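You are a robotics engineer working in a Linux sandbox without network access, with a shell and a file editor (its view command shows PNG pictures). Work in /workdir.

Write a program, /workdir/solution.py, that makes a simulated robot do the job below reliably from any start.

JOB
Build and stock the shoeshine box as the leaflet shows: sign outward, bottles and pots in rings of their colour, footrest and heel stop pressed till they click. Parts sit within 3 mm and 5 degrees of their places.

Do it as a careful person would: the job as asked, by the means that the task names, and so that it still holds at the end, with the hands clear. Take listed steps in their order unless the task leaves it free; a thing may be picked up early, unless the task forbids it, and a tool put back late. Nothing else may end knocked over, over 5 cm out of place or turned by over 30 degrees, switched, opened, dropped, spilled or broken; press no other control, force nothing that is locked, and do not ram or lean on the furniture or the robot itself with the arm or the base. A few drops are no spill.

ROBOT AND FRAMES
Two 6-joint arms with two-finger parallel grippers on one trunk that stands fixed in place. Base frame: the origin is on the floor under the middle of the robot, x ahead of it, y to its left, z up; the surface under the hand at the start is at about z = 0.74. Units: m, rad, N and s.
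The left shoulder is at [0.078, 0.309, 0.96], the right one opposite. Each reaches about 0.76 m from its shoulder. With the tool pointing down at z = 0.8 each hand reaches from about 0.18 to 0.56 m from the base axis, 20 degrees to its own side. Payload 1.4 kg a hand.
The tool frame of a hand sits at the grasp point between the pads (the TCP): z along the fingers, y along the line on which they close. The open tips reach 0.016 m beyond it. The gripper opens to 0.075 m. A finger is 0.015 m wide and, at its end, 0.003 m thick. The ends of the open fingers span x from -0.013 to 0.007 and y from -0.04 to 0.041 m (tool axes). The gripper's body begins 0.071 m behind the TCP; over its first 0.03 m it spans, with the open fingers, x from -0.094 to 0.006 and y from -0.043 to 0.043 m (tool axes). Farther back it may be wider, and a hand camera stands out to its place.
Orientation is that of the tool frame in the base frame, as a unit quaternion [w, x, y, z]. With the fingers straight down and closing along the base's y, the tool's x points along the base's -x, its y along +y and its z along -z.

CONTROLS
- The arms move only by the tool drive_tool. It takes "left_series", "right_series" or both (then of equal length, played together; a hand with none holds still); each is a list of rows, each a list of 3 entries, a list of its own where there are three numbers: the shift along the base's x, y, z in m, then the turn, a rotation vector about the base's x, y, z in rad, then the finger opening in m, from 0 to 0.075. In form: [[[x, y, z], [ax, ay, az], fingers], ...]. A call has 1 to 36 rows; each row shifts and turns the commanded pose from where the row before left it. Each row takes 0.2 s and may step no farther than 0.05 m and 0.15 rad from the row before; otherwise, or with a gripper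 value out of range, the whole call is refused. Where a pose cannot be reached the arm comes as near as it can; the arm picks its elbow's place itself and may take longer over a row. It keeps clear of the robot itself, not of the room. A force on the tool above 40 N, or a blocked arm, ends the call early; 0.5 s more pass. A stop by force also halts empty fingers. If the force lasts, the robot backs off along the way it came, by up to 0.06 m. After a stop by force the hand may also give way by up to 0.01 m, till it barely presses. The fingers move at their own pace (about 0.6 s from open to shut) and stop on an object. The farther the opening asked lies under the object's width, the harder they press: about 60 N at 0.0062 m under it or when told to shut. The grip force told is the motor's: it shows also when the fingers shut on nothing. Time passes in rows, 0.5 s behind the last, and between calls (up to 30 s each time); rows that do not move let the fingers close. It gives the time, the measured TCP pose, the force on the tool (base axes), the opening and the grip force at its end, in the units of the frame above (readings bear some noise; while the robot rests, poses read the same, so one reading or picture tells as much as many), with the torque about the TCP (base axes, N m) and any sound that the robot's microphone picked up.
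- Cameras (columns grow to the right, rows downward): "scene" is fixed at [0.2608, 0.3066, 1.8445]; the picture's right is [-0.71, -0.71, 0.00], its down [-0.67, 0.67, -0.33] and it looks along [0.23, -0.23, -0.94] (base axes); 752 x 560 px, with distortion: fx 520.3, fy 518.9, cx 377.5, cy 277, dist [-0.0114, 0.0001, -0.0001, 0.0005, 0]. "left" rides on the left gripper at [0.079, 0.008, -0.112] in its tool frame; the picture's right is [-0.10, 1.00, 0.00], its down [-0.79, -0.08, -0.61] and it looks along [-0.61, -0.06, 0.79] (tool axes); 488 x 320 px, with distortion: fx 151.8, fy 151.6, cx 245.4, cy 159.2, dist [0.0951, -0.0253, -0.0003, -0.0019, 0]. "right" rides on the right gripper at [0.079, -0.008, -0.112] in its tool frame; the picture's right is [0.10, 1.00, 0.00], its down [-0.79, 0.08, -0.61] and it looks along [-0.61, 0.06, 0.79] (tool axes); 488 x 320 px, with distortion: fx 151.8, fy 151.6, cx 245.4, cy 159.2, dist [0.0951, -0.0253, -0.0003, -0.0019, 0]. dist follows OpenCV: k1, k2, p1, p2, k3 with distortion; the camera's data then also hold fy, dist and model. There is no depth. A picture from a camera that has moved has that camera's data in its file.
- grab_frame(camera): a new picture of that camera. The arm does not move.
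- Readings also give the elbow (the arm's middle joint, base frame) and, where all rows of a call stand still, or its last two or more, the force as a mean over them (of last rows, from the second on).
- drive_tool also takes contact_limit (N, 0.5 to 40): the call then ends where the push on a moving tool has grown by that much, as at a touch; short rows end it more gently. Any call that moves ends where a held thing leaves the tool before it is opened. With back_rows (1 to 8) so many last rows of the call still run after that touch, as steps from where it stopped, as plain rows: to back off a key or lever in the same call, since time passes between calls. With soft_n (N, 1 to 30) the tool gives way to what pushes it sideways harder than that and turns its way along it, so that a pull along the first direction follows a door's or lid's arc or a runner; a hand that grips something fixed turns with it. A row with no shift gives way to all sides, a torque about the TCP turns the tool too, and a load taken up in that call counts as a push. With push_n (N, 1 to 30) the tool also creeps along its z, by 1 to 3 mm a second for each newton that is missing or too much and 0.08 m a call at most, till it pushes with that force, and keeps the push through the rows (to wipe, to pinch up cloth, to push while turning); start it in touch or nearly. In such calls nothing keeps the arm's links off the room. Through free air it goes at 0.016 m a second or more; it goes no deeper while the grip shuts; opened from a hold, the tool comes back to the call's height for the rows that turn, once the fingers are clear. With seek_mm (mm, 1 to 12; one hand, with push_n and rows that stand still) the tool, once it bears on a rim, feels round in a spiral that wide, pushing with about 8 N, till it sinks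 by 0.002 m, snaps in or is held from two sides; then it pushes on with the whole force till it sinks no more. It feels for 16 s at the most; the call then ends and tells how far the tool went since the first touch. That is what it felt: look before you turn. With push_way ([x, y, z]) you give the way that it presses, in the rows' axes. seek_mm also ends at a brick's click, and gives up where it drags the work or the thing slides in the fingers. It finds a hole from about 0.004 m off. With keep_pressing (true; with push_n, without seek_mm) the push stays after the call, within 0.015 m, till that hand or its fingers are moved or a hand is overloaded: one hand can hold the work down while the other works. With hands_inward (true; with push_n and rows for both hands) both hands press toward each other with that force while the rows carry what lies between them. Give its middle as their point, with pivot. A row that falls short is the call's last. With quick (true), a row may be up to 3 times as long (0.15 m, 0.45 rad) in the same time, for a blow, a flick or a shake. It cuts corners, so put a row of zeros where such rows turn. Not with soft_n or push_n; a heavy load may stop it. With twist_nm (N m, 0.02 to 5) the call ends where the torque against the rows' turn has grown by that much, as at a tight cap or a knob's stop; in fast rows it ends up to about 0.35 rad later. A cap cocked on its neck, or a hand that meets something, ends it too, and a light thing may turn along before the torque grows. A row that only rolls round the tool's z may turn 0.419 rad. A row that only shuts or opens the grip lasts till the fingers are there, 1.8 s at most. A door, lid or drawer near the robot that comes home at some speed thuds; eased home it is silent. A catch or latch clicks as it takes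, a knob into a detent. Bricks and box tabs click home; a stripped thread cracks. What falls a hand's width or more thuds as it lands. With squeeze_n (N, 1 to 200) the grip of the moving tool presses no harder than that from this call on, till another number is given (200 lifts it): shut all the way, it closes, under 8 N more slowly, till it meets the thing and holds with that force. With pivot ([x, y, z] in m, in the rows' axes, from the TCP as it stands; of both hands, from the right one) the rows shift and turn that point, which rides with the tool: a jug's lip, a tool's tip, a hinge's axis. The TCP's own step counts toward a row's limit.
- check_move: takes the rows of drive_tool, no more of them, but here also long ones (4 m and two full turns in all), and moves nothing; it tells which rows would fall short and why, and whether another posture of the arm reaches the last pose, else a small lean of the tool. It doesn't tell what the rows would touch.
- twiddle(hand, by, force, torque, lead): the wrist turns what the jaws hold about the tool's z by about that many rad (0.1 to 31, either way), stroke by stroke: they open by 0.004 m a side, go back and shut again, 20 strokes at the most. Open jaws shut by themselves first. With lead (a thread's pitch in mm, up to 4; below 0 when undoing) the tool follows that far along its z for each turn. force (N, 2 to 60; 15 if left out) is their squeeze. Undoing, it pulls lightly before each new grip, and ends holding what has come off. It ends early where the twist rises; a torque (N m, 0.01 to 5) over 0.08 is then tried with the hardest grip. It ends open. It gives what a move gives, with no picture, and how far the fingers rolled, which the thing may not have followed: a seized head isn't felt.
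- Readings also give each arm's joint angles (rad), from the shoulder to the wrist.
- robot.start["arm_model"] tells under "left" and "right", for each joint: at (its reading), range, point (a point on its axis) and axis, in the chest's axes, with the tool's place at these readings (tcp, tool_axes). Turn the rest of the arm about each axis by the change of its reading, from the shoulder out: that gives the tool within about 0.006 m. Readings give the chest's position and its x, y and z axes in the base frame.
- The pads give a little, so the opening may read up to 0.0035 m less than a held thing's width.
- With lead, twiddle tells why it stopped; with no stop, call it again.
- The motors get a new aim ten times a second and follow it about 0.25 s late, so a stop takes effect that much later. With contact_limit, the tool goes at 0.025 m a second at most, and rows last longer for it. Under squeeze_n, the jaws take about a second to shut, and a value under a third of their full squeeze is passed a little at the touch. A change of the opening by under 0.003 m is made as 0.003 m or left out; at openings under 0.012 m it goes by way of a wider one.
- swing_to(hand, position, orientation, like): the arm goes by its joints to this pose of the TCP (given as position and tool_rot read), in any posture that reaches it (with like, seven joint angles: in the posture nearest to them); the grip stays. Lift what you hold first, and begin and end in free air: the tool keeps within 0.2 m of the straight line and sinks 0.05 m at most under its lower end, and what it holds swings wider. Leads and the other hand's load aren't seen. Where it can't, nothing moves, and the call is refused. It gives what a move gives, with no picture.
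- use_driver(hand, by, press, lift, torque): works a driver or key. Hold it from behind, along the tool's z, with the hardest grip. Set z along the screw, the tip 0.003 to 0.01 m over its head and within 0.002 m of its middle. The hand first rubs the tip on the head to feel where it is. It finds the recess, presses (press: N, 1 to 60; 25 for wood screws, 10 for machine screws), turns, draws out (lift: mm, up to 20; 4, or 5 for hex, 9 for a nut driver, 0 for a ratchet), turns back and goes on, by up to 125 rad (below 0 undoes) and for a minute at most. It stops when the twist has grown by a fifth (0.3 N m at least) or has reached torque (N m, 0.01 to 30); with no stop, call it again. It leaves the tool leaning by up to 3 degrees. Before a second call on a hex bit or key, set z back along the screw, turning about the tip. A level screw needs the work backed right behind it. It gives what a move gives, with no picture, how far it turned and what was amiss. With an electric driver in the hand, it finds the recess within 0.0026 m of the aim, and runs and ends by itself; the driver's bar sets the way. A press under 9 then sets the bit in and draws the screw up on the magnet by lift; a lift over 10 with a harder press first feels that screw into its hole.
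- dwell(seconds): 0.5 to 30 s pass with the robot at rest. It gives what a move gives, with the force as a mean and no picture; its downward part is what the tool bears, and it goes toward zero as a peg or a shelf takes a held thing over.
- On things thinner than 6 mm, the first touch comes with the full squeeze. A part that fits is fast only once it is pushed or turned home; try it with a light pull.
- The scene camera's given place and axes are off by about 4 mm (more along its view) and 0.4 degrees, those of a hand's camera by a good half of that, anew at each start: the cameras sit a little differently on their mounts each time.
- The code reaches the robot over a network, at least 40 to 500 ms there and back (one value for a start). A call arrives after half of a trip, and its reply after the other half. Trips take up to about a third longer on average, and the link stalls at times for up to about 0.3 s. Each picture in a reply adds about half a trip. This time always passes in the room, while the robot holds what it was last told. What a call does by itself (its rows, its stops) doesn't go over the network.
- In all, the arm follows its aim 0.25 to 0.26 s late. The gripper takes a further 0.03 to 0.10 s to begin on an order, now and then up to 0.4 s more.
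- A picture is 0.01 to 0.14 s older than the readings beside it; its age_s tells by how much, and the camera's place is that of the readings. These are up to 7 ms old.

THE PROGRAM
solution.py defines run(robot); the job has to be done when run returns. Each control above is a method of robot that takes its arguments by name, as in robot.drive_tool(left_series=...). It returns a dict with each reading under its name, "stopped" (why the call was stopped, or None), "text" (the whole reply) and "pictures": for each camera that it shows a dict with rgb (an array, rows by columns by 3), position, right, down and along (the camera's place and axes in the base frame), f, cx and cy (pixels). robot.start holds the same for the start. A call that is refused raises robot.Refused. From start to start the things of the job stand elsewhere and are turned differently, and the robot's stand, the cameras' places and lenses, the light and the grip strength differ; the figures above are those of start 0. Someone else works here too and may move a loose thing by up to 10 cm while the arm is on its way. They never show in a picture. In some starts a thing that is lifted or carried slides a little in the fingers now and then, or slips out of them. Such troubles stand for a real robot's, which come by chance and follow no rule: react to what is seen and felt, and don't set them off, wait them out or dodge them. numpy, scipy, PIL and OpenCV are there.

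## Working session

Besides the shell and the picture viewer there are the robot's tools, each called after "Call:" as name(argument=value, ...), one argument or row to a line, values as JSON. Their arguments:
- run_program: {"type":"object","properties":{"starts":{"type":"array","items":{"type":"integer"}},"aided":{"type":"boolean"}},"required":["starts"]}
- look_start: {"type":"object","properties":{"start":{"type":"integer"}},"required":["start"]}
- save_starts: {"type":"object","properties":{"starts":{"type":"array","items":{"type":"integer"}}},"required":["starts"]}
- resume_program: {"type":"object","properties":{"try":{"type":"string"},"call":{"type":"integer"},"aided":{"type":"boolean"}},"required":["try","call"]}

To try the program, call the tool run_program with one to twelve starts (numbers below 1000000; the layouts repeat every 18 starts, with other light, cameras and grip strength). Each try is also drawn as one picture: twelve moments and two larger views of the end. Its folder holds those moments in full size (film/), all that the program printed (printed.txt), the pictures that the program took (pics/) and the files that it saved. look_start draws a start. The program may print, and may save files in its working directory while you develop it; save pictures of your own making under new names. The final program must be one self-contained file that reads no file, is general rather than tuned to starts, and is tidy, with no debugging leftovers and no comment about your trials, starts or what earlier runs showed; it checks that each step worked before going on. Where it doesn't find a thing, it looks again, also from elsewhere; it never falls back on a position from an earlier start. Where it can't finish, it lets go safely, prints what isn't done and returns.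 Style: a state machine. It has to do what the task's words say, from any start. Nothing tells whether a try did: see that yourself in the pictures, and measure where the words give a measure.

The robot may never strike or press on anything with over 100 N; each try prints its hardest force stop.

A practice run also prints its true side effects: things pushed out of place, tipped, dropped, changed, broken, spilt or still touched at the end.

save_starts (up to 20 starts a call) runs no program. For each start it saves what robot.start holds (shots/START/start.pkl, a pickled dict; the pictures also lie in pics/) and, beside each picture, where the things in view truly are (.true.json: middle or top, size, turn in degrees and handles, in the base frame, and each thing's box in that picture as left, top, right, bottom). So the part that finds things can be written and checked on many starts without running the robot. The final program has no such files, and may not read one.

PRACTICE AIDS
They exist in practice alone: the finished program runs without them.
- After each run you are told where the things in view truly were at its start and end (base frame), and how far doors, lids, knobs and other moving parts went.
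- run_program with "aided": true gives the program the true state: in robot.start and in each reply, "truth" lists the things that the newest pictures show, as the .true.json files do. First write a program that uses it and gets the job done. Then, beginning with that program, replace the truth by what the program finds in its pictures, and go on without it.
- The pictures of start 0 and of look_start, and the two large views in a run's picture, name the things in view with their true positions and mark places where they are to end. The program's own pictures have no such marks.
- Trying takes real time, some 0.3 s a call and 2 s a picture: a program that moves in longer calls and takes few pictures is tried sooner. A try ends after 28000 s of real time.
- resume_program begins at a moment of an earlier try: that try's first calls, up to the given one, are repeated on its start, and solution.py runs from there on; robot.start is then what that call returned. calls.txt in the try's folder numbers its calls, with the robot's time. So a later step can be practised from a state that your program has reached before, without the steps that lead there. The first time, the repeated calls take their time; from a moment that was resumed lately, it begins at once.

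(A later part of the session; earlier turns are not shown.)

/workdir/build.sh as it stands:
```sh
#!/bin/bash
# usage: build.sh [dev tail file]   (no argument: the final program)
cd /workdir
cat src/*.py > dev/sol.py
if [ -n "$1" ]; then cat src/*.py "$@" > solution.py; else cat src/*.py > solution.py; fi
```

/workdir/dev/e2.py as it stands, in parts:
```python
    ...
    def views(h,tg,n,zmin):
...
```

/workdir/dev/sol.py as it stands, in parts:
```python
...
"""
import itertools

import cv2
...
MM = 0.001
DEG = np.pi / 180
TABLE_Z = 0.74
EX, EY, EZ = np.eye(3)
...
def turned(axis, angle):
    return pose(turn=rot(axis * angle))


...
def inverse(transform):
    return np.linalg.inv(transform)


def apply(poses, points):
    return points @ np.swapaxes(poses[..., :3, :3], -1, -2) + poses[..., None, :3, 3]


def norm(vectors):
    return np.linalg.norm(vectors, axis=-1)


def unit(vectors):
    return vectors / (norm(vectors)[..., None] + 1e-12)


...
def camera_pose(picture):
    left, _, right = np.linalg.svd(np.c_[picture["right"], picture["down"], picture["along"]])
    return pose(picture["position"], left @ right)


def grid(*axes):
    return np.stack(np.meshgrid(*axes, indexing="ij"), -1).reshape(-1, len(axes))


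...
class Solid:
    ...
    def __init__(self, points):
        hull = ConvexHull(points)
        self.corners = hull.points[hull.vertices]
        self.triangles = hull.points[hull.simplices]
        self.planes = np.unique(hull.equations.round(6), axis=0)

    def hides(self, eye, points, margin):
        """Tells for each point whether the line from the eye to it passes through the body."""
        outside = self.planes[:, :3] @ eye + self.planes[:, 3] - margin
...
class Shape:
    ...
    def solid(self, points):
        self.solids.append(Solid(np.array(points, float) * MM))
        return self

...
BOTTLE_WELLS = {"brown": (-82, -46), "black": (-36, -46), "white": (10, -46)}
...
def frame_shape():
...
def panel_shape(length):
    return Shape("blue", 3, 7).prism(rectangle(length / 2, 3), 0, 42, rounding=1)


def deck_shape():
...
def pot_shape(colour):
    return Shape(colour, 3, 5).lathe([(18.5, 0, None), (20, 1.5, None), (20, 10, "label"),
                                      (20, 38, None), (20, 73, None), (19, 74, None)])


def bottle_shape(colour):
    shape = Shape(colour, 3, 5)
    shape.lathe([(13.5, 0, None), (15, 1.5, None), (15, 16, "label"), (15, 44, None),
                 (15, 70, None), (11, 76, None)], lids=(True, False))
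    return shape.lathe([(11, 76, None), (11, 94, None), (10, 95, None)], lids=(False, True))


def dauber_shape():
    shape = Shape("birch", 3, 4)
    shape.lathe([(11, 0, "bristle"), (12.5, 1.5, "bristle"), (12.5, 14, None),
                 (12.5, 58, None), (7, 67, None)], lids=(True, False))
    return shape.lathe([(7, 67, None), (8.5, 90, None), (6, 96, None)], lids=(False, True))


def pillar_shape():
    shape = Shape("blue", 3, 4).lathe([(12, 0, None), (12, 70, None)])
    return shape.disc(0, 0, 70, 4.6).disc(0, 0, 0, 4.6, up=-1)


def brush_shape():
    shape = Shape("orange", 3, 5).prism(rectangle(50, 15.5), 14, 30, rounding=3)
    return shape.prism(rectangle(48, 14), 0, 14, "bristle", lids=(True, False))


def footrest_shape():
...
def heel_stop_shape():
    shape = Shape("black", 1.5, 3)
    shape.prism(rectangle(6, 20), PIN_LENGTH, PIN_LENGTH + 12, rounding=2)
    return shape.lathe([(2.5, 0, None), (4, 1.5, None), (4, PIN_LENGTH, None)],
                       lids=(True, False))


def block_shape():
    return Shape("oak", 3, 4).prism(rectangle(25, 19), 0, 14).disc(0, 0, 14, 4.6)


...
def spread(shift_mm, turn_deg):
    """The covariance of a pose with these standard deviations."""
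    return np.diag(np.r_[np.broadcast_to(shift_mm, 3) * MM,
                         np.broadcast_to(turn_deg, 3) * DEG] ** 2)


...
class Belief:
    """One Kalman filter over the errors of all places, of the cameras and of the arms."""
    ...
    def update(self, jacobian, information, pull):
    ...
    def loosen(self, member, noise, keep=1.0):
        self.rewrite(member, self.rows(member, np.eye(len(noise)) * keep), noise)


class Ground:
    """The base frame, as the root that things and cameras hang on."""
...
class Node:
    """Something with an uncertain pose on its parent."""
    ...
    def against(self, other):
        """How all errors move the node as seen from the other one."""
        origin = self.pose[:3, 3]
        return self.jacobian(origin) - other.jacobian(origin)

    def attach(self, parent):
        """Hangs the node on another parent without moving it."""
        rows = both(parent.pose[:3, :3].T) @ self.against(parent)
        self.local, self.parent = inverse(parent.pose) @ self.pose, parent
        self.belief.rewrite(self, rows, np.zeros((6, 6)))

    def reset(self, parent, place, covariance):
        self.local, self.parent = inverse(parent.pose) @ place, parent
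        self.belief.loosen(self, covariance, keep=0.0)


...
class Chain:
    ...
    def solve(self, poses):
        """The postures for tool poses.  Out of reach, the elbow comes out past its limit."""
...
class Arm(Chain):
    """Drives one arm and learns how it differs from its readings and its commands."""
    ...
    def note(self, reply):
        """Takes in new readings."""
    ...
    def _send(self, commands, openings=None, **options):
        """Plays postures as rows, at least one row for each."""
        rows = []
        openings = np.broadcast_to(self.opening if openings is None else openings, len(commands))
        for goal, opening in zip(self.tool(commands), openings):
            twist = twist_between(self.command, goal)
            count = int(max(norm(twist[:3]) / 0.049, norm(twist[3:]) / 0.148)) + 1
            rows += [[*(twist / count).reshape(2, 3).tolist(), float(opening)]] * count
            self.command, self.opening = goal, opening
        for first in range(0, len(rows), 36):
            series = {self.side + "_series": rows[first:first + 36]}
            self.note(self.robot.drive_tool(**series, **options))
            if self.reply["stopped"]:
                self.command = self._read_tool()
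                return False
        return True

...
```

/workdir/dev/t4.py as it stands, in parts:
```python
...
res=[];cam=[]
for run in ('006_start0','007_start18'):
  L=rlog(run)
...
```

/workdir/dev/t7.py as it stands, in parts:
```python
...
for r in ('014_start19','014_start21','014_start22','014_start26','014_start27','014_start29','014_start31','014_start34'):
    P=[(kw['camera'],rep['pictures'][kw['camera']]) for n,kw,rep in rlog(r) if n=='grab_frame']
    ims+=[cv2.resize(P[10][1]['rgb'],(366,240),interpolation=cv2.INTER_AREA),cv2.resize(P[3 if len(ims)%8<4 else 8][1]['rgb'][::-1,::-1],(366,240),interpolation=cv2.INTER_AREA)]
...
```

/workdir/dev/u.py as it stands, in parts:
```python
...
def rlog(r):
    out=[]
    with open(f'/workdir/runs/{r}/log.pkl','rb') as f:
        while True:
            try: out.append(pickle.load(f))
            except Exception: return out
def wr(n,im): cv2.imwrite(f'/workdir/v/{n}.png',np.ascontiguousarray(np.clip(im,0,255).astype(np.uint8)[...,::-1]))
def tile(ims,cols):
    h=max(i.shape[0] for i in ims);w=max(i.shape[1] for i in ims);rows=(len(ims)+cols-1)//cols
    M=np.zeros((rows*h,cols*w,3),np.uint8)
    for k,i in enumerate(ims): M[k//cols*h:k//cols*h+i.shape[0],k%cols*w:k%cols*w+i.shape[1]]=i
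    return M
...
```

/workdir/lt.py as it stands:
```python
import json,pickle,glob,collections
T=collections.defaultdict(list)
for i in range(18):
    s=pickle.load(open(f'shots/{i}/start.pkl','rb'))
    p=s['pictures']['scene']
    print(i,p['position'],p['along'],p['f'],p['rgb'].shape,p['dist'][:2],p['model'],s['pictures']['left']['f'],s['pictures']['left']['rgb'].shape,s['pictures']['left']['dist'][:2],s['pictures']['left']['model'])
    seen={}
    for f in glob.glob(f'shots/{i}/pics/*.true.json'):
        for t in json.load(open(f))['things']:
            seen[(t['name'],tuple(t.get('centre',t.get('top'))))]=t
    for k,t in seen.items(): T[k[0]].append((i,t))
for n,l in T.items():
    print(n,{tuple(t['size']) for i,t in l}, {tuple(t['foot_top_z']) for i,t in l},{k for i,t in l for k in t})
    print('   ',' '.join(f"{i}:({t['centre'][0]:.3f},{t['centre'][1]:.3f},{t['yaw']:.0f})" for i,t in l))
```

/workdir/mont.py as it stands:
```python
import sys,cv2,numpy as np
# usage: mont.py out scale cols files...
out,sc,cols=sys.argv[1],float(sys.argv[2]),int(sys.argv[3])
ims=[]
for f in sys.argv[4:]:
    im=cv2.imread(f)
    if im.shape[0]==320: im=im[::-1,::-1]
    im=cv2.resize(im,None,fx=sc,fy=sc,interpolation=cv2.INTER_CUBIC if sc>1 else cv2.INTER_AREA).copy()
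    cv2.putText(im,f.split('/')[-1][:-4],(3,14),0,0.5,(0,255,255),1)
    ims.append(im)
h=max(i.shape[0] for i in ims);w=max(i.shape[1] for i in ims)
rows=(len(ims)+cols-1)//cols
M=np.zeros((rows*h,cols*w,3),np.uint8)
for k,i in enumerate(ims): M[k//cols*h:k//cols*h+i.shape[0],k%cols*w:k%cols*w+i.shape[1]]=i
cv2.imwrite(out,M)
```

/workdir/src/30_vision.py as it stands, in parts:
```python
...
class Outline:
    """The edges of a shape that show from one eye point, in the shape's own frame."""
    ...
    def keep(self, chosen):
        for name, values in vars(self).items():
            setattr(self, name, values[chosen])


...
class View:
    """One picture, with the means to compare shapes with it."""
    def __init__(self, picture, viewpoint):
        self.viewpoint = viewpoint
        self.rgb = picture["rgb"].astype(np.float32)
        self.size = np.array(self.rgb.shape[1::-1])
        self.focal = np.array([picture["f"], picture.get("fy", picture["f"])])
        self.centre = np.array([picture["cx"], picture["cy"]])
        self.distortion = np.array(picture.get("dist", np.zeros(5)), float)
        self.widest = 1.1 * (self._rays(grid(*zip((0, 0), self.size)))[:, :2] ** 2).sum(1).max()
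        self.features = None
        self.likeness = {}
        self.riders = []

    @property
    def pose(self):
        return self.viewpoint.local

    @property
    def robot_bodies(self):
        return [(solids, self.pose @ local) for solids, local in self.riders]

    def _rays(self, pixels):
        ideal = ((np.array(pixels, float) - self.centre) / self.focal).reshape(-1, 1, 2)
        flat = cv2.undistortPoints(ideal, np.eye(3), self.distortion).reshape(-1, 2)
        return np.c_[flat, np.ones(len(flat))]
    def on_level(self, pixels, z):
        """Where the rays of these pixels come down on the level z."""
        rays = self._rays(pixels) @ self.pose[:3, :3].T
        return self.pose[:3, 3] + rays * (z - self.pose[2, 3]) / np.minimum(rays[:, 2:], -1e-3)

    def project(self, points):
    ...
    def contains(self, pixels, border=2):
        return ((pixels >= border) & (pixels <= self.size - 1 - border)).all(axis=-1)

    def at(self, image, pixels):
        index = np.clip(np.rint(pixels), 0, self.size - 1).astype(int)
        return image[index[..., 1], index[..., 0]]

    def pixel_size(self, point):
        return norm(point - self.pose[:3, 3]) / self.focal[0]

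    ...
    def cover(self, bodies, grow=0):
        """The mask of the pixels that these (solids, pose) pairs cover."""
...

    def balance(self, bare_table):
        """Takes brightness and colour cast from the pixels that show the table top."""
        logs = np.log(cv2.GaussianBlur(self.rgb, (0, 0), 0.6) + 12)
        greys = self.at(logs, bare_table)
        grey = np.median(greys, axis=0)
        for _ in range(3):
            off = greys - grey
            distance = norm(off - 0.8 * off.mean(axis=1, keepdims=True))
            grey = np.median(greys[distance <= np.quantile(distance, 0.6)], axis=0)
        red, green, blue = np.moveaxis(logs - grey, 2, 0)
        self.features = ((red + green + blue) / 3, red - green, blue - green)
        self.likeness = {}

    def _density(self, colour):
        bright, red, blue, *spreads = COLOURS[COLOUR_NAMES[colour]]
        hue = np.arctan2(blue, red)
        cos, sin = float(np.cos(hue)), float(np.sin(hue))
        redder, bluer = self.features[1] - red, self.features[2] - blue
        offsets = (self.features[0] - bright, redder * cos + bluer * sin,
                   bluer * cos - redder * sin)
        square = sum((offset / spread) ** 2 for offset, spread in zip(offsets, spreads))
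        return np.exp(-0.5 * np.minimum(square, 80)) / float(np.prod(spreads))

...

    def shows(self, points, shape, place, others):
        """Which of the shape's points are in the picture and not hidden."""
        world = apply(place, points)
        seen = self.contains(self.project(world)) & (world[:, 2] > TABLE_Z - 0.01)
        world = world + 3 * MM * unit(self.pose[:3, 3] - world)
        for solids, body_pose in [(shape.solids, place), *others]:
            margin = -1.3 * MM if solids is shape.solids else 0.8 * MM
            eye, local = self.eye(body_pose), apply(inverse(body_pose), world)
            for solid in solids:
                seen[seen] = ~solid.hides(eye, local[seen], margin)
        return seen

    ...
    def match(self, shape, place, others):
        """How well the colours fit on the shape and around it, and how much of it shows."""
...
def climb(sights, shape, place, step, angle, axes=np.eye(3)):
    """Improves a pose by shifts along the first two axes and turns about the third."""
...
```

View /workdir/v/leaf.png

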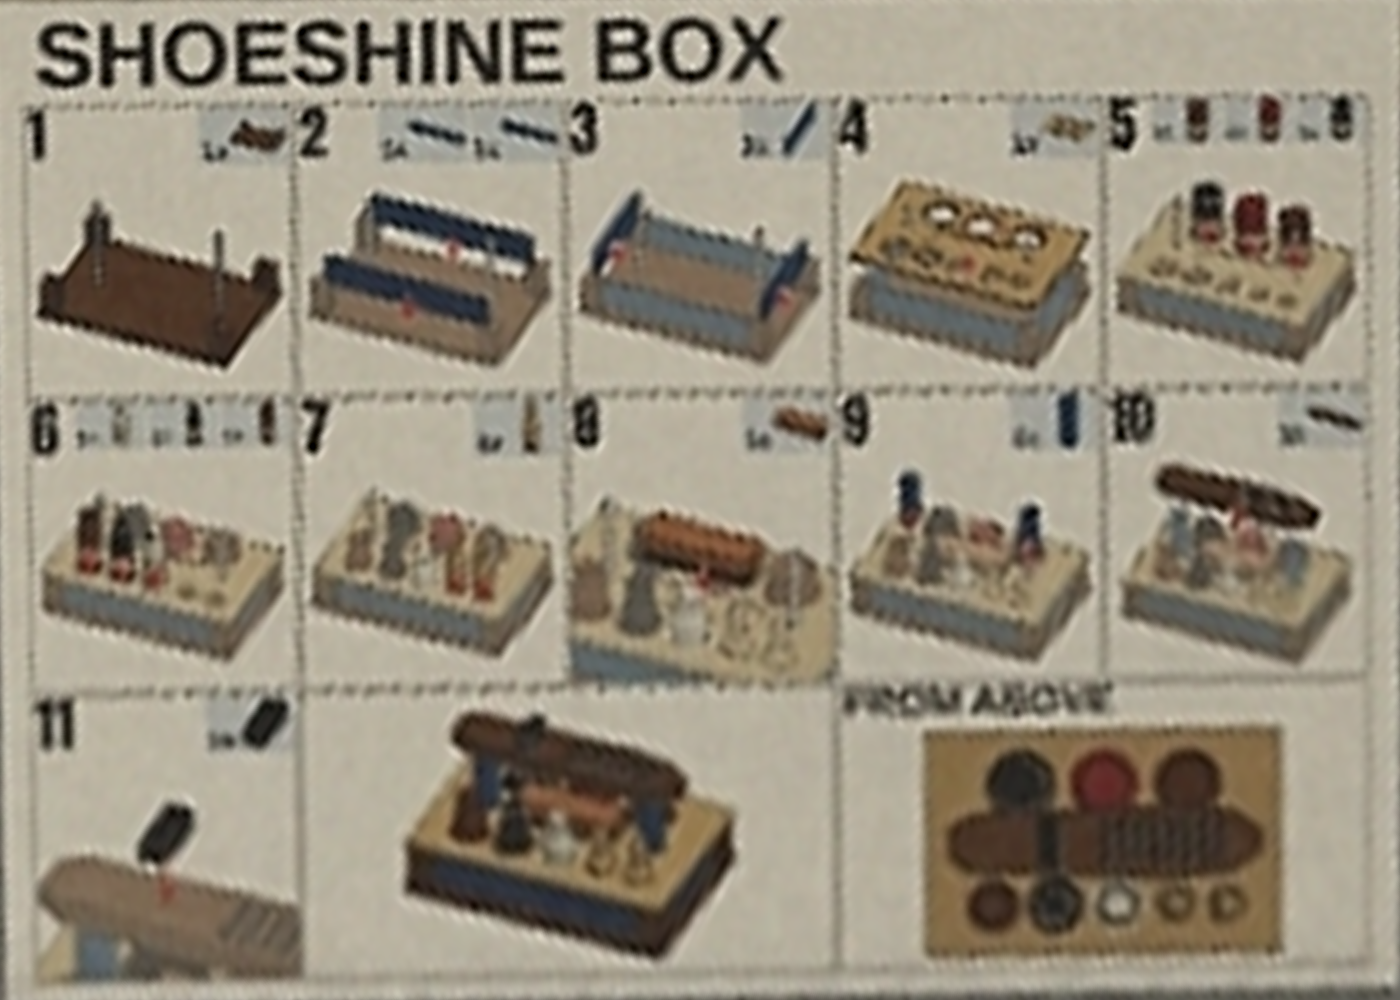

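```bash
cd /workdir; python3 mont.py v/a.png 1 3 runs/005_start0/pics/0{04_right,05_left,07_right,09_left,11_right,12_left,15_right,16_left,18_right,19_left,22_right,23_left}.png; python3 lt.py | tail -32 | cut -c1-520
```

```text
14 [-0.0757  0.7928  1.2232] [ 0.5073 -0.729  -0.4596] 624.6 (560, 752, 3) [-0.0114  0.0001] radial 151.8 (320, 488, 3) [ 0.0951 -0.0253] radial
15 [-0.4339  0.8319  2.1979] [ 0.4525 -0.436  -0.7779] 742.6 (560, 752, 3) [-0.0114  0.0001] radial 151.8 (320, 488, 3) [ 0.0951 -0.0253] radial
16 [0.1758 0.5039 1.6984] [ 0.1895 -0.4732 -0.8603] 471.8 (560, 752, 3) [-0.0114  0.0001] radial 151.8 (320, 488, 3) [ 0.0951 -0.0253] radial
17 [-0.0377  1.3534  2.0331] [ 0.2188 -0.6834 -0.6964] 742.6 (560, 752, 3) [-0.0114  0.0001] radial 151.8 (320, 488, 3) [ 0.0951 -0.0253] radial
box frame {(0.264, 0.168, 0.142)} {(0.74, 0.882)} {'centre', 'name', 'size', 'foot_top_z', 'box', 'tilt', 'yaw'}
    0:(0.447,0.077,-91) 1:(0.393,0.065,-89) 2:(0.456,0.150,-92) 3:(0.441,0.057,-88) 4:(0.495,0.078,-95) 5:(0.486,0.185,-84) 6:(0.447,0.137,-89) 7:(0.435,0.195,-87) 8:(0.440,0.074,-172) 9:(0.454,0.083,83) 10:(0.384,0.013,-85) 11:(0.521,0.035,-99) 12:(0.455,0.028,-88) 13:(0.447,0.016,89) 14:(0.414,0.027,-100) 15:(0.554,0.016,86) 16:(0.423,-0.020,99) 17:(0.390,0.105,-94)
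sign panel {(0.226, 0.006, 0.042)} {(0.744, 0.786)} {'centre', 'name', 'size', 'foot_top_z', 'box', 'tilt', 'yaw'}
    0:(0.505,0.385,-90) 1:(0.455,0.385,-90) 2:(0.505,0.485,-90) 3:(0.505,0.385,-90) 4:(0.505,0.385,-90) 5:(0.555,0.485,-90) 6:(0.505,0.435,-90) 7:(0.505,0.485,-90) 8:(0.455,0.335,-90) 9:(0.455,0.385,-90) 10:(0.455,0.335,-90) 11:(0.505,0.335,-90) 12:(0.505,0.335,-90) 13:(0.505,0.335,-90) 14:(0.455,0.335,-90) 15:(0.505,0.335,-90) 16:(0.455,0.285,-90) 17:(0.455,0.435,-90)
long panel {(0.226, 0.006, 0.042)} {(0.744, 0.786)} {'centre', 'name', 'size', 'foot_top_z', 'box', 'tilt', 'yaw'}
    0:(0.585,0.385,-90) 1:(0.535,0.385,-90) 2:(0.585,0.485,-90) 3:(0.585,0.385,-90) 4:(0.585,0.385,-90) 5:(0.635,0.485,-90) 6:(0.585,0.435,-90) 7:(0.585,0.485,-90) 8:(0.535,0.335,-90) 9:(0.535,0.385,-90) 10:(0.535,0.335,-90) 11:(0.585,0.335,-90) 12:(0.585,0.335,-90) 13:(0.585,0.335,-90) 14:(0.535,0.335,-90) 15:(0.585,0.335,-90) 16:(0.535,0.285,-90) 17:(0.535,0.435,-90)
end panel {(0.13, 0.006, 0.042)} {(0.744, 0.786)} {'centre', 'name', 'size', 'foot_top_z', 'box', 'tilt', 'yaw'}
    0:(0.545,0.460,-90) 0:(0.545,0.310,-90) 1:(0.495,0.460,-90) 1:(0.495,0.310,-90) 2:(0.545,0.560,-90) 2:(0.545,0.410,-90) 3:(0.545,0.460,-90) 3:(0.545,0.310,-90) 4:(0.545,0.460,-90) 4:(0.545,0.310,-90) 5:(0.595,0.560,-90) 5:(0.595,0.410,-90) 6:(0.545,0.510,-90) 6:(0.545,0.360,-90) 7:(0.545,0.560,-90) 7:(0.545,0.410,-90) 8:(0.495,0.410,-90) 8:(0.495,0.260,-90) 9:(0.495,0.460,-90) 9:(0.495,0.310,-90) 10:(0.495,0.410,-90) 10:(0.495,0.260,-90) 11:(0.545,0.410,-90) 11:(0.545,0.260,-90) 12:(0.545,0.410,-90) 12:(0.545,0
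brown dye bottle {(0.03, 0.03, 0.095)} {(0.74, 0.835)} {'centre', 'name', 'size', 'foot_top_z', 'box', 'tilt', 'yaw'}
    0:(0.271,-0.144,157) 1:(0.282,-0.400,-58) 2:(0.254,-0.145,98) 3:(0.271,-0.213,166) 4:(0.338,-0.212,97) 5:(0.488,-0.174,-83) 6:(0.317,-0.144,-80) 7:(0.327,-0.080,159) 8:(0.432,-0.350,45) 9:(0.323,-0.220,14) 10:(0.298,-0.342,94) 11:(0.280,-0.183,-94) 12:(0.631,-0.172,123) 13:(0.547,-0.266,-89) 14:(0.366,-0.224,-170) 15:(0.299,-0.418,17) 16:(0.267,-0.269,-2) 17:(0.303,-0.070,20)
black dye bottle {(0.03, 0.03, 0.095)} {(0.74, 0.835)} {'centre', 'name', 'size', 'foot_top_z', 'box', 'tilt', 'yaw'}
    0:(0.331,-0.167,-107) 1:(0.360,-0.351,110) 2:(0.484,-0.125,-121) 3:(0.264,-0.316,-80) 4:(0.322,-0.267,-154) 5:(0.629,0.023,47) 6:(0.451,-0.330,-51) 7:(0.589,-0.285,41) 8:(0.291,-0.152,-91) 9:(0.258,-0.157,37) 10:(0.519,-0.125,-71) 11:(0.291,-0.266,93) 12:(0.547,-0.217,-68) 13:(0.507,-0.160,-57) 14:(0.209,-0.318,180) 15:(0.257,-0.153,31) 16:(0.275,-0.366,-32) 17:(0.529,-0.132,-167)
white dye bottle {(0.03, 0.03, 0.095)} {(0.74, 0.835)} {'centre', 'name', 'size', 'foot_top_z', 'box', 'tilt', 'yaw'}
    0:(0.302,-0.080,-134) 1:(0.285,-0.220,39) 2:(0.315,-0.105,24) 3:(0.484,-0.263,19) 4:(0.281,-0.167,153) 5:(0.577,0.007,90) 6:(0.450,-0.188,-10) 7:(0.606,-0.018,103) 8:(0.330,-0.060,82) 9:(0.300,-0.084,146) 10:(0.374,-0.239,-92) 11:(0.627,-0.280,169) 12:(0.508,-0.455,-131) 13:(0.434,-0.310,112) 14:(0.584,-0.176,28) 15:(0.428,-0.353,-83) 16:(0.572,-0.273,-37) 17:(0.293,-0.130,27)
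round dauber {(0.025, 0.025, 0.096)} {(0.74, 0.836)} {'centre', 'name', 'size', 'foot_top_z', 'box', 'tilt', 'yaw'}
    0:(0.652,-0.294,-134) 0:(0.704,-0.097,-81) 1:(0.553,-0.026,133) 1:(0.512,-0.112,156) 2:(0.281,-0.007,-26) 2:(0.377,-0.031,121) 3:(0.529,-0.124,-137) 3:(0.309,-0.141,25) 4:(0.584,-0.357,-3) 4:(0.387,-0.228,-110) 5:(0.379,-0.026,107) 5:(0.505,0.006,-64) 6:(0.530,-0.065,33) 6:(0.636,-0.177,82) 7:(0.419,-0.075,132) 7:(0.345,-0.158,-170) 8:(0.301,-0.217,0) 8:(0.593,-0.354,50) 9:(0.228,-0.061,-116) 9:(0.502,-0.311,59) 10:(0.365,-0.170,-75) 10:(0.577,0.093,-96) 11:(0.362,0.056,115) 11:(0.376,-0.246,-154) 12:(0.426,-0.
black cream pot {(0.04, 0.04, 0.074)} {(0.74, 0.814)} {'centre', 'name', 'size', 'foot_top_z', 'box', 'tilt', 'yaw'}
    0:(0.392,-0.232,-29) 1:(0.543,0.086,22) 2:(0.597,0.298,-81) 3:(0.332,-0.300,-93) 4:(0.602,-0.201,-130) 5:(0.652,-0.249,15) 6:(0.550,-0.319,178) 7:(0.604,0.086,6) 8:(0.389,-0.198,129) 9:(0.384,-0.280,-113) 10:(0.429,-0.348,-102) 11:(0.609,-0.157,-124) 12:(0.428,-0.314,145) 13:(0.590,-0.135,-133) 14:(0.565,0.099,-102) 15:(0.446,-0.460,47) 16:(0.388,-0.266,7) 17:(0.612,-0.143,-87)
red cream pot {(0.04, 0.04, 0.074)} {(0.74, 0.814)} {'centre', 'name', 'size', 'foot_top_z', 'box', 'tilt', 'yaw'}
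    0:(0.473,-0.270,34) 1:(0.490,-0.194,101) 2:(0.415,-0.103,144) 3:(0.646,-0.197,150) 4:(0.503,-0.124,114) 5:(0.425,-0.172,134) 6:(0.585,0.094,-11) 7:(0.360,-0.011,87) 8:(0.627,-0.265,-115) 9:(0.469,-0.115,27) 10:(0.436,-0.182,175) 11:(0.737,-0.292,98) 12:(0.284,-0.266,-106) 13:(0.561,-0.395,177) 14:(0.376,-0.320,-166) 15:(0.672,-0.247,-87) 16:(0.422,-0.485,64) 17:(0.557,0.174,69)
brown cream pot {(0.04, 0.04, 0.074)} {(0.74, 0.814)} {'centre', 'name', 'size', 'foot_top_z', 'box', 'tilt', 'yaw'}
    0:(0.537,-0.399,5) 1:(0.406,-0.164,-91) 2:(0.637,-0.196,170) 3:(0.619,-0.039,103) 4:(0.530,-0.400,173) 5:(0.419,-0.244,156) 6:(0.633,-0.030,-7) 7:(0.249,-0.119,84) 8:(0.380,-0.436,39) 9:(0.676,-0.339,32) 10:(0.342,-0.416,114) 11:(0.350,-0.128,17) 12:(0.709,-0.330,157) 13:(0.480,-0.247,-33) 14:(0.455,-0.363,70) 15:(0.300,-0.062,120) 16:(0.413,-0.405,-6) 17:(0.299,-0.216,-42)
well deck {(0.264, 0.168, 0.008)} {(0.756, 0.764)} {'centre', 'name', 'size', 'foot_top_z', 'box', 'tilt', 'yaw'}
    0:(0.355,0.385,-90) 1:(0.305,0.385,-90) 2:(0.355,0.485,-90) 3:(0.355,0.385,-90) 4:(0.355,0.385,-90) 5:(0.405,0.485,-90) 6:(0.355,0.435,-90) 7:(0.355,0.485,-90) 8:(0.305,0.335,-90) 9:(0.305,0.385,-90) 10:(0.305,0.335,-90) 11:(0.355,0.335,-90) 12:(0.355,0.335,-90) 13:(0.355,0.335,-90) 14:(0.305,0.335,-90) 15:(0.355,0.335,-90) 16:(0.305,0.285,-90) 17:(0.305,0.435,-90)
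buffing brush {(0.1, 0.031, 0.03)} {(0.74, 0.77)} {'centre', 'name', 'size', 'foot_top_z', 'box', 'tilt', 'yaw'}
    0:(0.293,-0.266,-131) 1:(0.517,-0.375,171) 2:(0.289,-0.307,82) 3:(0.393,-0.234,83) 4:(0.418,-0.345,-6) 5:(0.524,-0.109,-8) 6:(0.334,-0.281,-164) 7:(0.441,-0.208,129) 8:(0.289,-0.376,81) 9:(0.306,-0.398,-42) 10:(0.230,-0.184,122) 11:(0.312,-0.436,-59) 12:(0.330,-0.378,-29) 13:(0.415,-0.458,60) 14:(0.244,-0.154,-132) 15:(0.344,-0.325,-20) 16:(0.342,-0.359,-92) 17:(0.421,-0.288,0)
pillar {(0.024, 0.024, 0.07)} {(0.74, 0.81)} {'centre', 'name', 'size', 'foot_top_z', 'box', 'tilt', 'yaw'}
    0:(0.594,-0.008,-72) 1:(0.340,-0.293,-98) 2:(0.623,0.161,55) 3:(0.785,-0.135,57) 4:(0.635,0.244,-20) 5:(0.316,-0.006,-107) 6:(0.286,-0.051,-20) 7:(0.623,0.211,132) 8:(0.492,-0.215,179) 9:(0.626,-0.214,-80) 10:(0.236,-0.275,114) 11:(0.436,-0.198,60) 12:(0.614,0.054,131) 13:(0.361,-0.236,-43) 14:(0.556,-0.395,-81) 15:(0.489,-0.157,177) 16:(0.453,-0.220,177) 17:(0.424,-0.369,-145)
```

View /workdir/v/a.png

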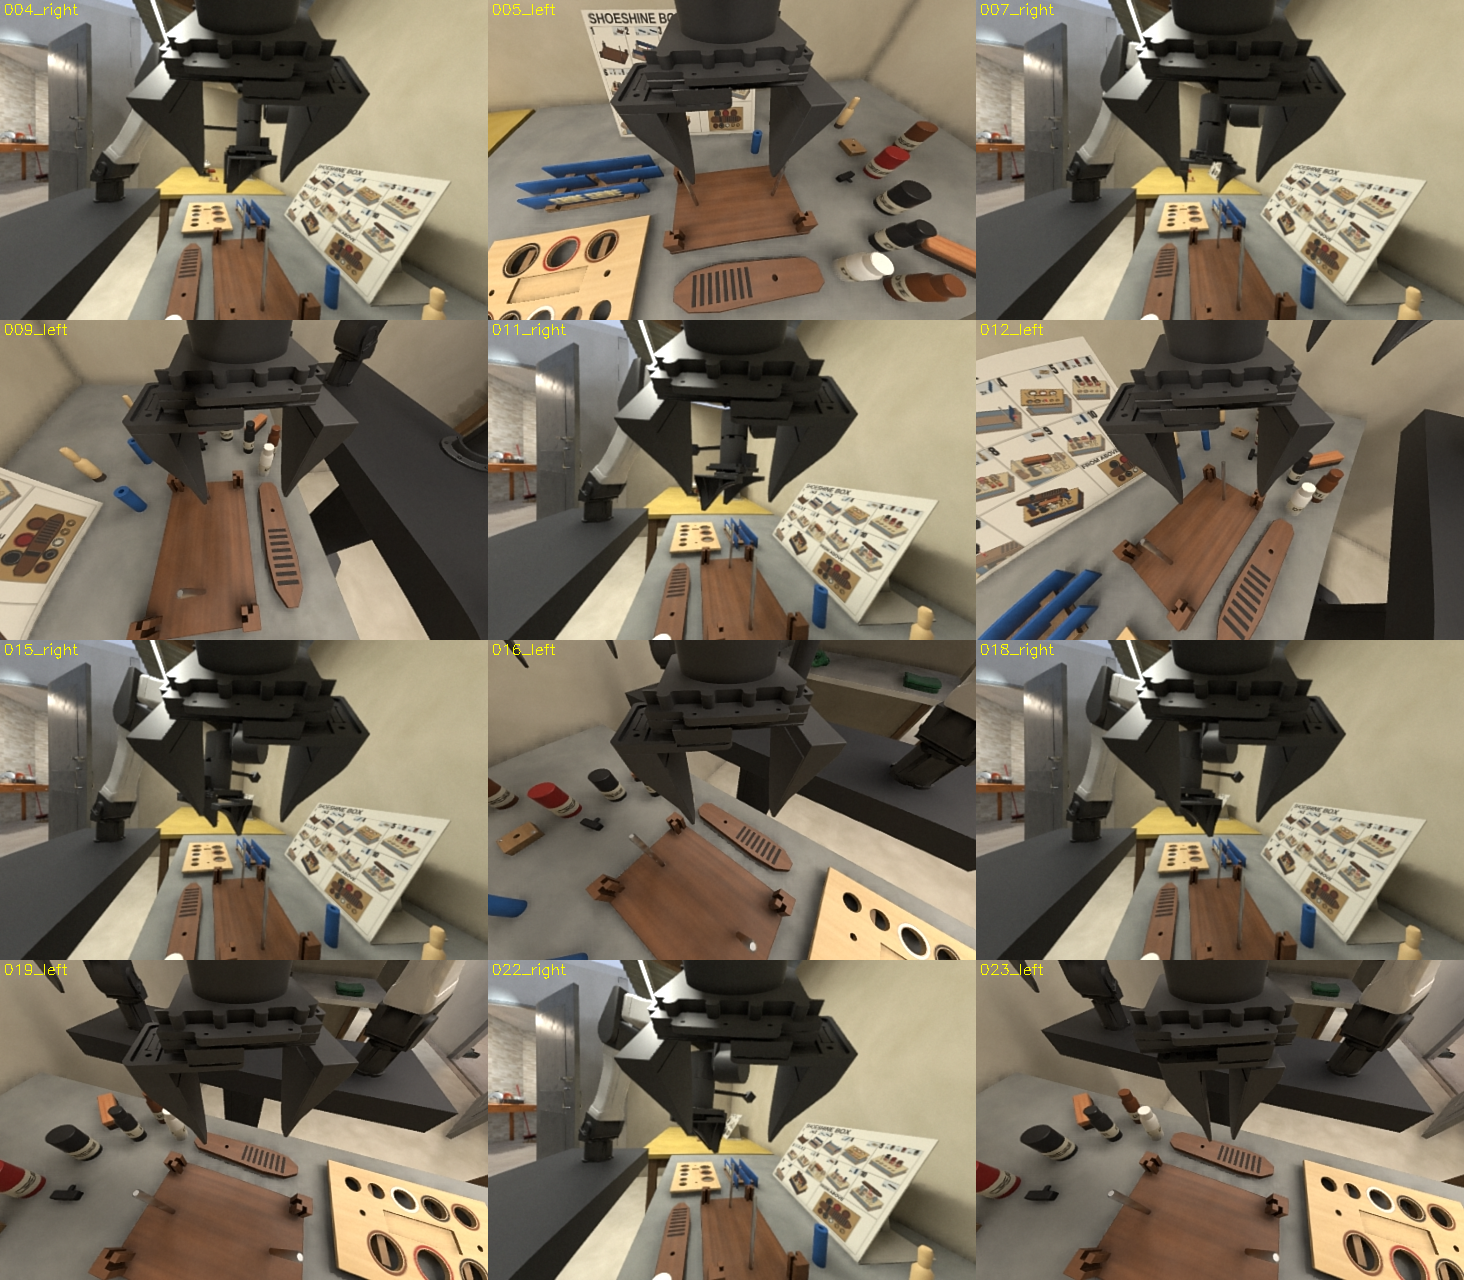

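```bash
cd /workdir; cat > src/55_kinds.py <<'EOF'


# ------------------------------------------------------------------------------- parts

class Kind:
    """What parts of one sort share.  A turn of 360 / folds degrees about z changes nothing."""

    def __init__(self, shape, folds, weight=0.0):
        self.shape, self.folds, self.weight = shape, folds, weight
        self.symmetries = np.array([turned(EZ, 2 * np.pi * i / folds) for i in range(folds)])
        self.rests = [np.eye(4)]


ROUND = 24


def catalogue():
    kinds = {
        "deck": Kind(deck_shape(), 1), "frame": Kind(frame_shape(), 2),
        "sign panel": Kind(panel_shape(226), 2), "long panel": Kind(panel_shape(226), 2),
        "end panel 1": Kind(panel_shape(130), 2), "end panel 2": Kind(panel_shape(130), 2),
        "footrest": Kind(footrest_shape(), 1),
        **{colour + " pot": Kind(pot_shape(colour), ROUND) for colour in ("red", "black", "brown")},
        "brush": Kind(brush_shape(), 2),
        **{colour + " bottle": Kind(bottle_shape(colour), ROUND) for colour in BOTTLE_WELLS},
        "pillar 1": Kind(pillar_shape(), ROUND), "pillar 2": Kind(pillar_shape(), ROUND),
        "dauber 1": Kind(dauber_shape(), ROUND), "dauber 2": Kind(dauber_shape(), ROUND),
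        "block": Kind(block_shape(), 2), "heel stop": Kind(heel_stop_shape(), 2)}
    kinds["heel stop"].rests = [pose((0, 0, 6 * MM)) @ turned(EY, np.pi / 2)]
    kinds["deck"].rests = [pose((0, 0, 16 * MM))]
    return kinds
EOF
cat > src/60_world.py <<'EOF'


# ------------------------------------------------------------------------------- world

TABLE_AXES = (np.arange(0.17, 0.86, 0.005), np.arange(-0.62, 0.72, 0.005))
TABLE_POINTS = grid(*TABLE_AXES, [TABLE_Z])
ON_TABLE = spread((4, 4, 0.05), (0.02, 0.02, 3))
ANY_WAY = spread(3, 3)
KEPT_VIEWS = 13


class Thing(Node):
    """A part or a fixture.  It hangs on the ground, on an arm or on the box."""

    def __init__(self, name, kind, ground):
        super().__init__(ground, np.eye(4), np.zeros((6, 6)))
        self.name, self.kind, self.shape = name, kind, kind.shape
        self.known = False
        self.misses = 0

    @property
    def middle(self):
        return apply(self.pose, self.shape.middle)[0]


class World:
    """All that is known of the places of the arms and the things."""

    def __init__(self, robot):
        self.robot, self.belief = robot, Belief()
        self.ground = Ground(self.belief)
        self.arms = [Arm(robot, side, self.belief) for side in ("left", "right")]
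        self.scene_camera = Node(self.ground, camera_pose(robot.start["pictures"]["scene"]),
                                 spread(6, 0.4))
        self.viewpoints = itertools.cycle([Node(self.ground, np.eye(4), ANY_WAY)
                                           for _ in range(KEPT_VIEWS)])
        self.views = collections.deque(maxlen=KEPT_VIEWS)
        self.greys = {}
        self.things = {name: Thing(name, kind, self.ground) for name, kind in catalogue().items()}

    def known(self, *but):
        return [thing for thing in self.things.values() if thing.known and thing not in but]

    def bodies(self, *but):
        return [(thing.shape.solids, thing.pose) for thing in self.known(*but)]

    def look(self, arm=None):
        """Takes a picture with an arm's camera or the scene camera and learns from it."""
        name = arm.side if arm else "scene"
        newest = max((each.reply for each in self.arms), key=lambda reply: reply["time_s"])
        for each in self.arms:
            if each.reply is not newest:
                each.note(newest)
        view = self._add_view(self.robot.grab_frame(camera=name)["pictures"][name], arm)
        for thing in self.known():
            self.track(view, thing)
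        return view

    def _add_view(self, picture, arm):
        camera, viewpoint = arm.camera if arm else self.scene_camera, next(self.viewpoints)
        second_order = np.trace(self.belief.doubt(camera.against(self.ground))[3:, 3:])
        viewpoint.reset(camera, camera.pose, spread(300 * second_order, second_order / 2 / DEG))
        viewpoint.attach(self.ground)
        view = View(picture, viewpoint)
        view.riders = [(solids, inverse(camera.pose) @ place) for each in self.arms
                       for solids, place in each.bodies(with_camera=each is not arm)]
        pixels = grid(*[np.arange(4, size, 6) for size in view.size])
        spots = view.on_level(pixels, TABLE_Z)[:, :2]
        bare = ((spots > (0.24, -0.46)) & (spots < (0.68, 0.6))).all(axis=1)
        bare &= ~view.at(view.cover(view.robot_bodies + self.bodies(), 3), pixels)
        self.greys[arm] = view.balance(pixels[bare], self.greys.get(arm))
        self.views.append(view)
        return view

    def track(self, view, thing):
        """Improves a thing's pose from a view.  Tells whether it is there, or None if hidden."""
        shape, expected = thing.shape, thing.pose
        pixel = view.pixel_size(thing.middle)
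        if not view.contains(view.project(apply(expected, shape.corners))).any():
            return None
        others = view.hiders(shape, expected, view.robot_bodies + self.bodies(thing))
        shown = view.match(shape, expected, others)[2]
        if shown < 0.2 or shown * (shape.radius / pixel) ** 2 < 30:
            return None
        jacobian = thing.against(view.viewpoint)
        doubt = self.belief.doubt(jacobian) + spread(0.05, 0.02)
        slack = ON_TABLE if thing.parent is self.ground else ANY_WAY
        start, unsure = expected, np.sqrt(np.trace(doubt[:3, :3]))
        if unsure > 2 * pixel:
            start = climb([(view, view.cover(others))], shape, expected, 0.6 * unsure,
                          np.sqrt(doubt[5, 5]), view.pose[:3, :3].T)[1]
        fit = view.fit(shape, start, others, expected, doubt + slack)
        view.fits[thing] = fit
        fit.fill = view.match(shape, fit.pose, others)[0]
        fit.shown = shown
        if fit.support < 0.4 or fit.count < 12 or fit.fill < 0.3:
            return False if shown > 0.6 else None
        ray = unit(thing.middle - view.pose[:3, 3])
        floor = spread(0.1 + 0.25 * pixel / MM, 0.25 * pixel / shape.radius / DEG)
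        floor[:3, :3] += np.outer(ray, ray) * (0.4 * pixel ** 2 * view.focal[0] / shape.radius) ** 2
        damping = np.linalg.inv(np.eye(6) + fit.information @ (floor + 0.005 * doubt))
        information, pull = damping @ fit.information, damping @ fit.pull
        gains = [pull @ np.linalg.solve(information + np.linalg.inv(prior), pull)
                 for prior in (doubt, doubt + slack)]
        fit.gain = gains[1] - gains[0]
        if gains[1] - gains[0] > 16:
            self.belief.loosen(thing, slack)
        self.belief.update(jacobian, information, pull)
        return True
EOF
python3 - <<'EOF'
import re
p='/workdir/src/10_geometry.py'; s=open(p).read()
s=s.replace("import itertools\n","import collections\nimport functools\nimport itertools\n",1)
s=s.replace("""        self.planes = np.unique(hull.equations.round(6), axis=0)
""","""        self.planes = np.unique(hull.equations.round(6), axis=0)
        self.middle = (self.corners.min(axis=0) + self.corners.max(axis=0)) / 2
        self.radius = norm(self.corners - self.middle).max()
""")
open(p,'w').write(s)
p='/workdir/src/20_shapes.py'; s=open(p).read()
s=s.replace("""    @property
    def corners(self):
        return np.vstack([solid.corners for solid in self.solids])
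""","""    @functools.cached_property
    def corners(self):
        return np.vstack([solid.corners for solid in self.solids])

    @functools.cached_property
    def middle(self):
        return (self.corners.min(axis=0) + self.corners.max(axis=0)) / 2

    @functools.cached_property
    def radius(self):
        return norm(self.corners - self.middle).max()
""")
open(p,'w').write(s)
p='/workdir/src/30_vision.py'; s=open(p).read()
s=s.replace("""        self.riders = []
""","""        self.riders = []
        self.fits = {}
""")
old=s[s.index("    def balance(self, bare_table):"):s.index("    def _density")]
new='''    def balance(self, bare_table, usual):
        """Takes brightness and colour cast from the pixels that show the table top."""
        logs = np.log(cv2.GaussianBlur(self.rgb, (0, 0), 0.6) + 12)
        greys = self.at(logs, bare_table) if len(bare_table) > 25 else logs[::8, ::8].reshape(-1, 3)
        grey = np.median(greys, axis=0)
        for _ in range(4):
            off = greys - grey
            distance = norm(off - 0.8 * off.mean(axis=1, keepdims=True))
            grey = np.median(greys[distance <= np.quantile(distance, 0.5)], axis=0)
        if usual is not None and (len(bare_table) <= 25 or np.ptp(grey - usual) > 0.1):
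            grey = usual
        red, green, blue = np.moveaxis(logs - grey, 2, 0)
        self.features = ((red + green + blue) / 3, red - green, blue - green)
        return grey

'''
s=s.replace(old,new)
s=s.replace('''    def shows(self, points, shape, place, others):''','''    def hiders(self, shape, place, bodies):
        """Those solids of the bodies that may stand between the camera and the shape."""
        eye = self.pose[:3, 3]
        sight = apply(place, shape.middle)[0] - eye
        found = []
        for solids, body_pose in bodies:
            centres = apply(body_pose, np.array([solid.middle for solid in solids])) - eye
            share = np.clip(centres @ sight / (sight @ sight), 0, 1)
            apart = norm(centres - np.outer(share, sight)) - share * shape.radius - 0.01
            near = [solid for solid, way in zip(solids, apart) if way < solid.radius]
            found += [(near, body_pose)] * bool(near)
        return found

    def shows(self, points, shape, place, others):''')
open(p,'w').write(s)
EOF
./build.sh
cat >> dev/u.py <<'EOF'
TN={'box frame':'frame','well deck':'deck','buffing brush':'brush','round dauber':'dauber','end panel':'end panel','pillar':'pillar'}
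def tname(t): return TN.get(t['name'],t['name'].replace(' dye','').replace(' cream',''))
def tpose(S,t): return S.pose(np.array(t['centre'])*(1,1,0)+(0,0,t['foot_top_z'][0]))@S.turned(S.EZ,np.radians(t['yaw']))
class Replay:
    def __init__(s,L): s.start=L[0][2]; s.next=None
    def grab_frame(s,camera): return s.next
def replay(S,L,W,r):
    """yields (view, reply) for each logged picture"""
    for n,kw,rep in L[1:]:
        if n=='drive_tool':
            for a in W.arms:
                if a.side+'_series' in kw: a.note(rep)
        elif n=='grab_frame':
            r.next=rep; yield W.look({a.side:a for a in W.arms}.get(kw['camera'])),rep
def draw(S,view,things,k=2,box=None,hide=None,robot=False):
    im=cv2.resize(view.rgb.astype(np.uint8),None,fx=k,fy=k,interpolation=cv2.INTER_CUBIC)
    for t in things:
        sh,P=(t.shape,t.pose) if hasattr(t,'shape') else t
        o=S.Outline(sh,view.eye(P)); o.keep(view.shows(o.point,sh,P,view.hiders(sh,P,hide.bodies(t)+view.robot_bodies) if hide else []))
        for u in view.project(S.apply(P,o.point)):
            x,y=np.rint((u+.5)*k-.5).astype(int)
            if 0<=y<im.shape[0] and 0<=x<im.shape[1]: im[y,x]=(0,255,0)
    if robot:
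        m=cv2.resize(view.cover(view.robot_bodies).astype(np.uint8),None,fx=k,fy=k,interpolation=0); im[(m-cv2.erode(m,np.ones((3,3))))>0]=(255,0,255)
    if box is not None:
        x0,y0,x1,y1=(np.array(box)*k).astype(int); im=im[max(y0,0):y1,max(x0,0):x1]
    return im[::-1,::-1] if view.size[1]==320 else im
SURV=['006_start0']+[f'014_start{i}' for i in (19,21,22,26,27,29,31,34)]
def truth_world(S,L,cov=None):
    r=Replay(L); W=S.World(r); T={}
    for n,kw,rep in L:
        for t in rep.get('truth',[]): T[(tname(t),)+(tuple(t['centre']) if tname(t) in('dauber','end panel','pillar') else ())]=t
    for k,t in T.items():
        th=[x for x in W.things.values() if x.name.startswith(k[0]) and not x.known][0]
        th.reset(W.ground,tpose(S,t),S.spread((.3,.3,.1),(.02,.02,.3)) if cov is None else cov); th.known=True; th.true=tpose(S,t)
    return r,W
EOF
cat > dev/w1.py <<'EOF'
from u import *
import sol as S
L=rlog(sys.argv[1]); r,W=truth_world(S,L); t0=time.time()
for v,rep in replay(S,L,W,r):
    print(' | '.join(f"{t.name[:9]} {f.support:.2f} {f.fill:.2f} {getattr(f,'gain',-1):.0f}" for t,f in v.fits.items()))
print(time.time()-t0,[a.errors[0]/S.DEG for a in W.arms])
V=list(W.views); wr('a',tile([draw(S,V[i],W.known(),1.5,hide=W,robot=True) for i in (1,3,5,8)],2))
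EOF
cd dev; python3 w1.py 006_start0
```

```text
frame 0.94 0.94 2 | sign pane 0.68 0.50 6 | long pane 0.93 0.81 4 | end panel 0.83 0.76 0 | red pot 0.82 0.78 1 | black pot 0.85 0.86 0 | brown bot 0.78 0.94 1 | black bot 0.87 0.85 0 | white bot 0.78 0.61 1 | dauber 1 0.75 0.96 0 | dauber 2 0.77 0.94 0
deck 0.87 0.98 1 | frame 0.95 0.97 1 | sign pane 0.73 0.66 7 | long pane 0.91 0.73 6 | end panel 0.86 0.65 1 | pillar 1 1.00 0.83 0 | dauber 2 0.79 0.95 0
long pane 0.75 0.62 6 | pillar 1 1.00 0.80 5 | dauber 1 0.92 0.93 4 | dauber 2 0.80 0.85 0
frame 0.96 0.96 1 | red pot 0.79 0.80 3 | black pot 0.76 0.70 1 | brown pot 0.83 0.76 1 | pillar 1 0.98 0.81 2 | dauber 1 0.78 0.86 1 | dauber 2 0.75 0.90 0
frame 0.95 0.94 0 | sign pane 0.91 0.39 1 | long pane 0.97 0.81 2 | end panel 0.80 0.85 0 | end panel 0.91 0.80 0 | red pot 0.86 0.68 1 | black pot 0.87 0.83 1 | brown pot 0.77 0.67 0 | brush 0.95 0.90 1 | brown bot 0.87 0.83 2 | black bot 0.93 0.82 1 | white bot 0.72 0.54 0 | pillar 1 0.93 0.64 0 | dauber 1 0.79 0.89 1
deck 0.97 0.99 1 | frame 0.96 0.96 0 | sign pane 0.92 0.37 1 | long pane 1.00 0.82 0 | end panel 0.97 0.69 1 | end panel 0.88 0.81 0 | pillar 1 0.99 0.82 0 | dauber 1 0.80 0.90 0 | dauber 2 0.84 0.86 0
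deck 1.00 0.99 1 | frame 0.97 0.97 1 | sign pane 0.90 0.48 0 | long pane 0.90 0.65 0 | end panel 0.94 0.66 0 | end panel 0.95 0.66 0 | pillar 1 1.00 0.86 1 | dauber 2 0.95 0.90 0
frame 0.97 0.98 0 | red pot 0.91 0.73 1 | black pot 0.96 0.85 0 | brown pot 0.91 0.76 0 | black bot 0.68 0.80 0 | pillar 1 1.00 0.84 1 | dauber 1 0.93 0.86 0 | dauber 2 0.79 0.85 0
deck 0.95 0.99 2 | frame 0.91 0.96 1 | sign pane 0.96 0.43 1 | long pane 1.00 0.84 1 | end panel 0.88 0.72 1 | end panel 1.00 0.77 1 | brush 0.95 0.87 1 | brown bot 0.83 0.78 1 | black bot 0.92 0.70 1 | white bot 0.67 0.50 0 | pillar 1 0.92 0.81 0 | dauber 2 0.89 0.87 0
deck 0.86 0.99 6 | frame 0.92 0.96 2 | sign pane 0.99 0.39 1 | long pane 1.00 0.86 2 | end panel 1.00 0.91 1
deck 1.00 0.99 1 | frame 0.93 0.98 0 | sign pane 0.74 0.51 0 | long pane 0.93 0.67 1 | end panel 0.92 0.69 0 | end panel 0.95 0.70 0 | red pot 0.89 0.76 0 | black pot 0.92 0.85 0 | brown pot 0.94 0.79 0 | brush 0.83 0.89 1 | brown bot 0.90 0.79 1 | black bot 0.91 0.85 0 | white bot 0.81 0.54 0 | pillar 1 1.00 0.85 0 | dauber 1 0.84 0.91 0 | dauber 2 0.83 0.89 0
1.8650739192962646 [array([-0.28,  0.51, -1.  ,  0.91,  1.28, -1.97]), array([ 0.49, -1.63,  1.07, -1.8 , -1.43, -2.53])]
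```

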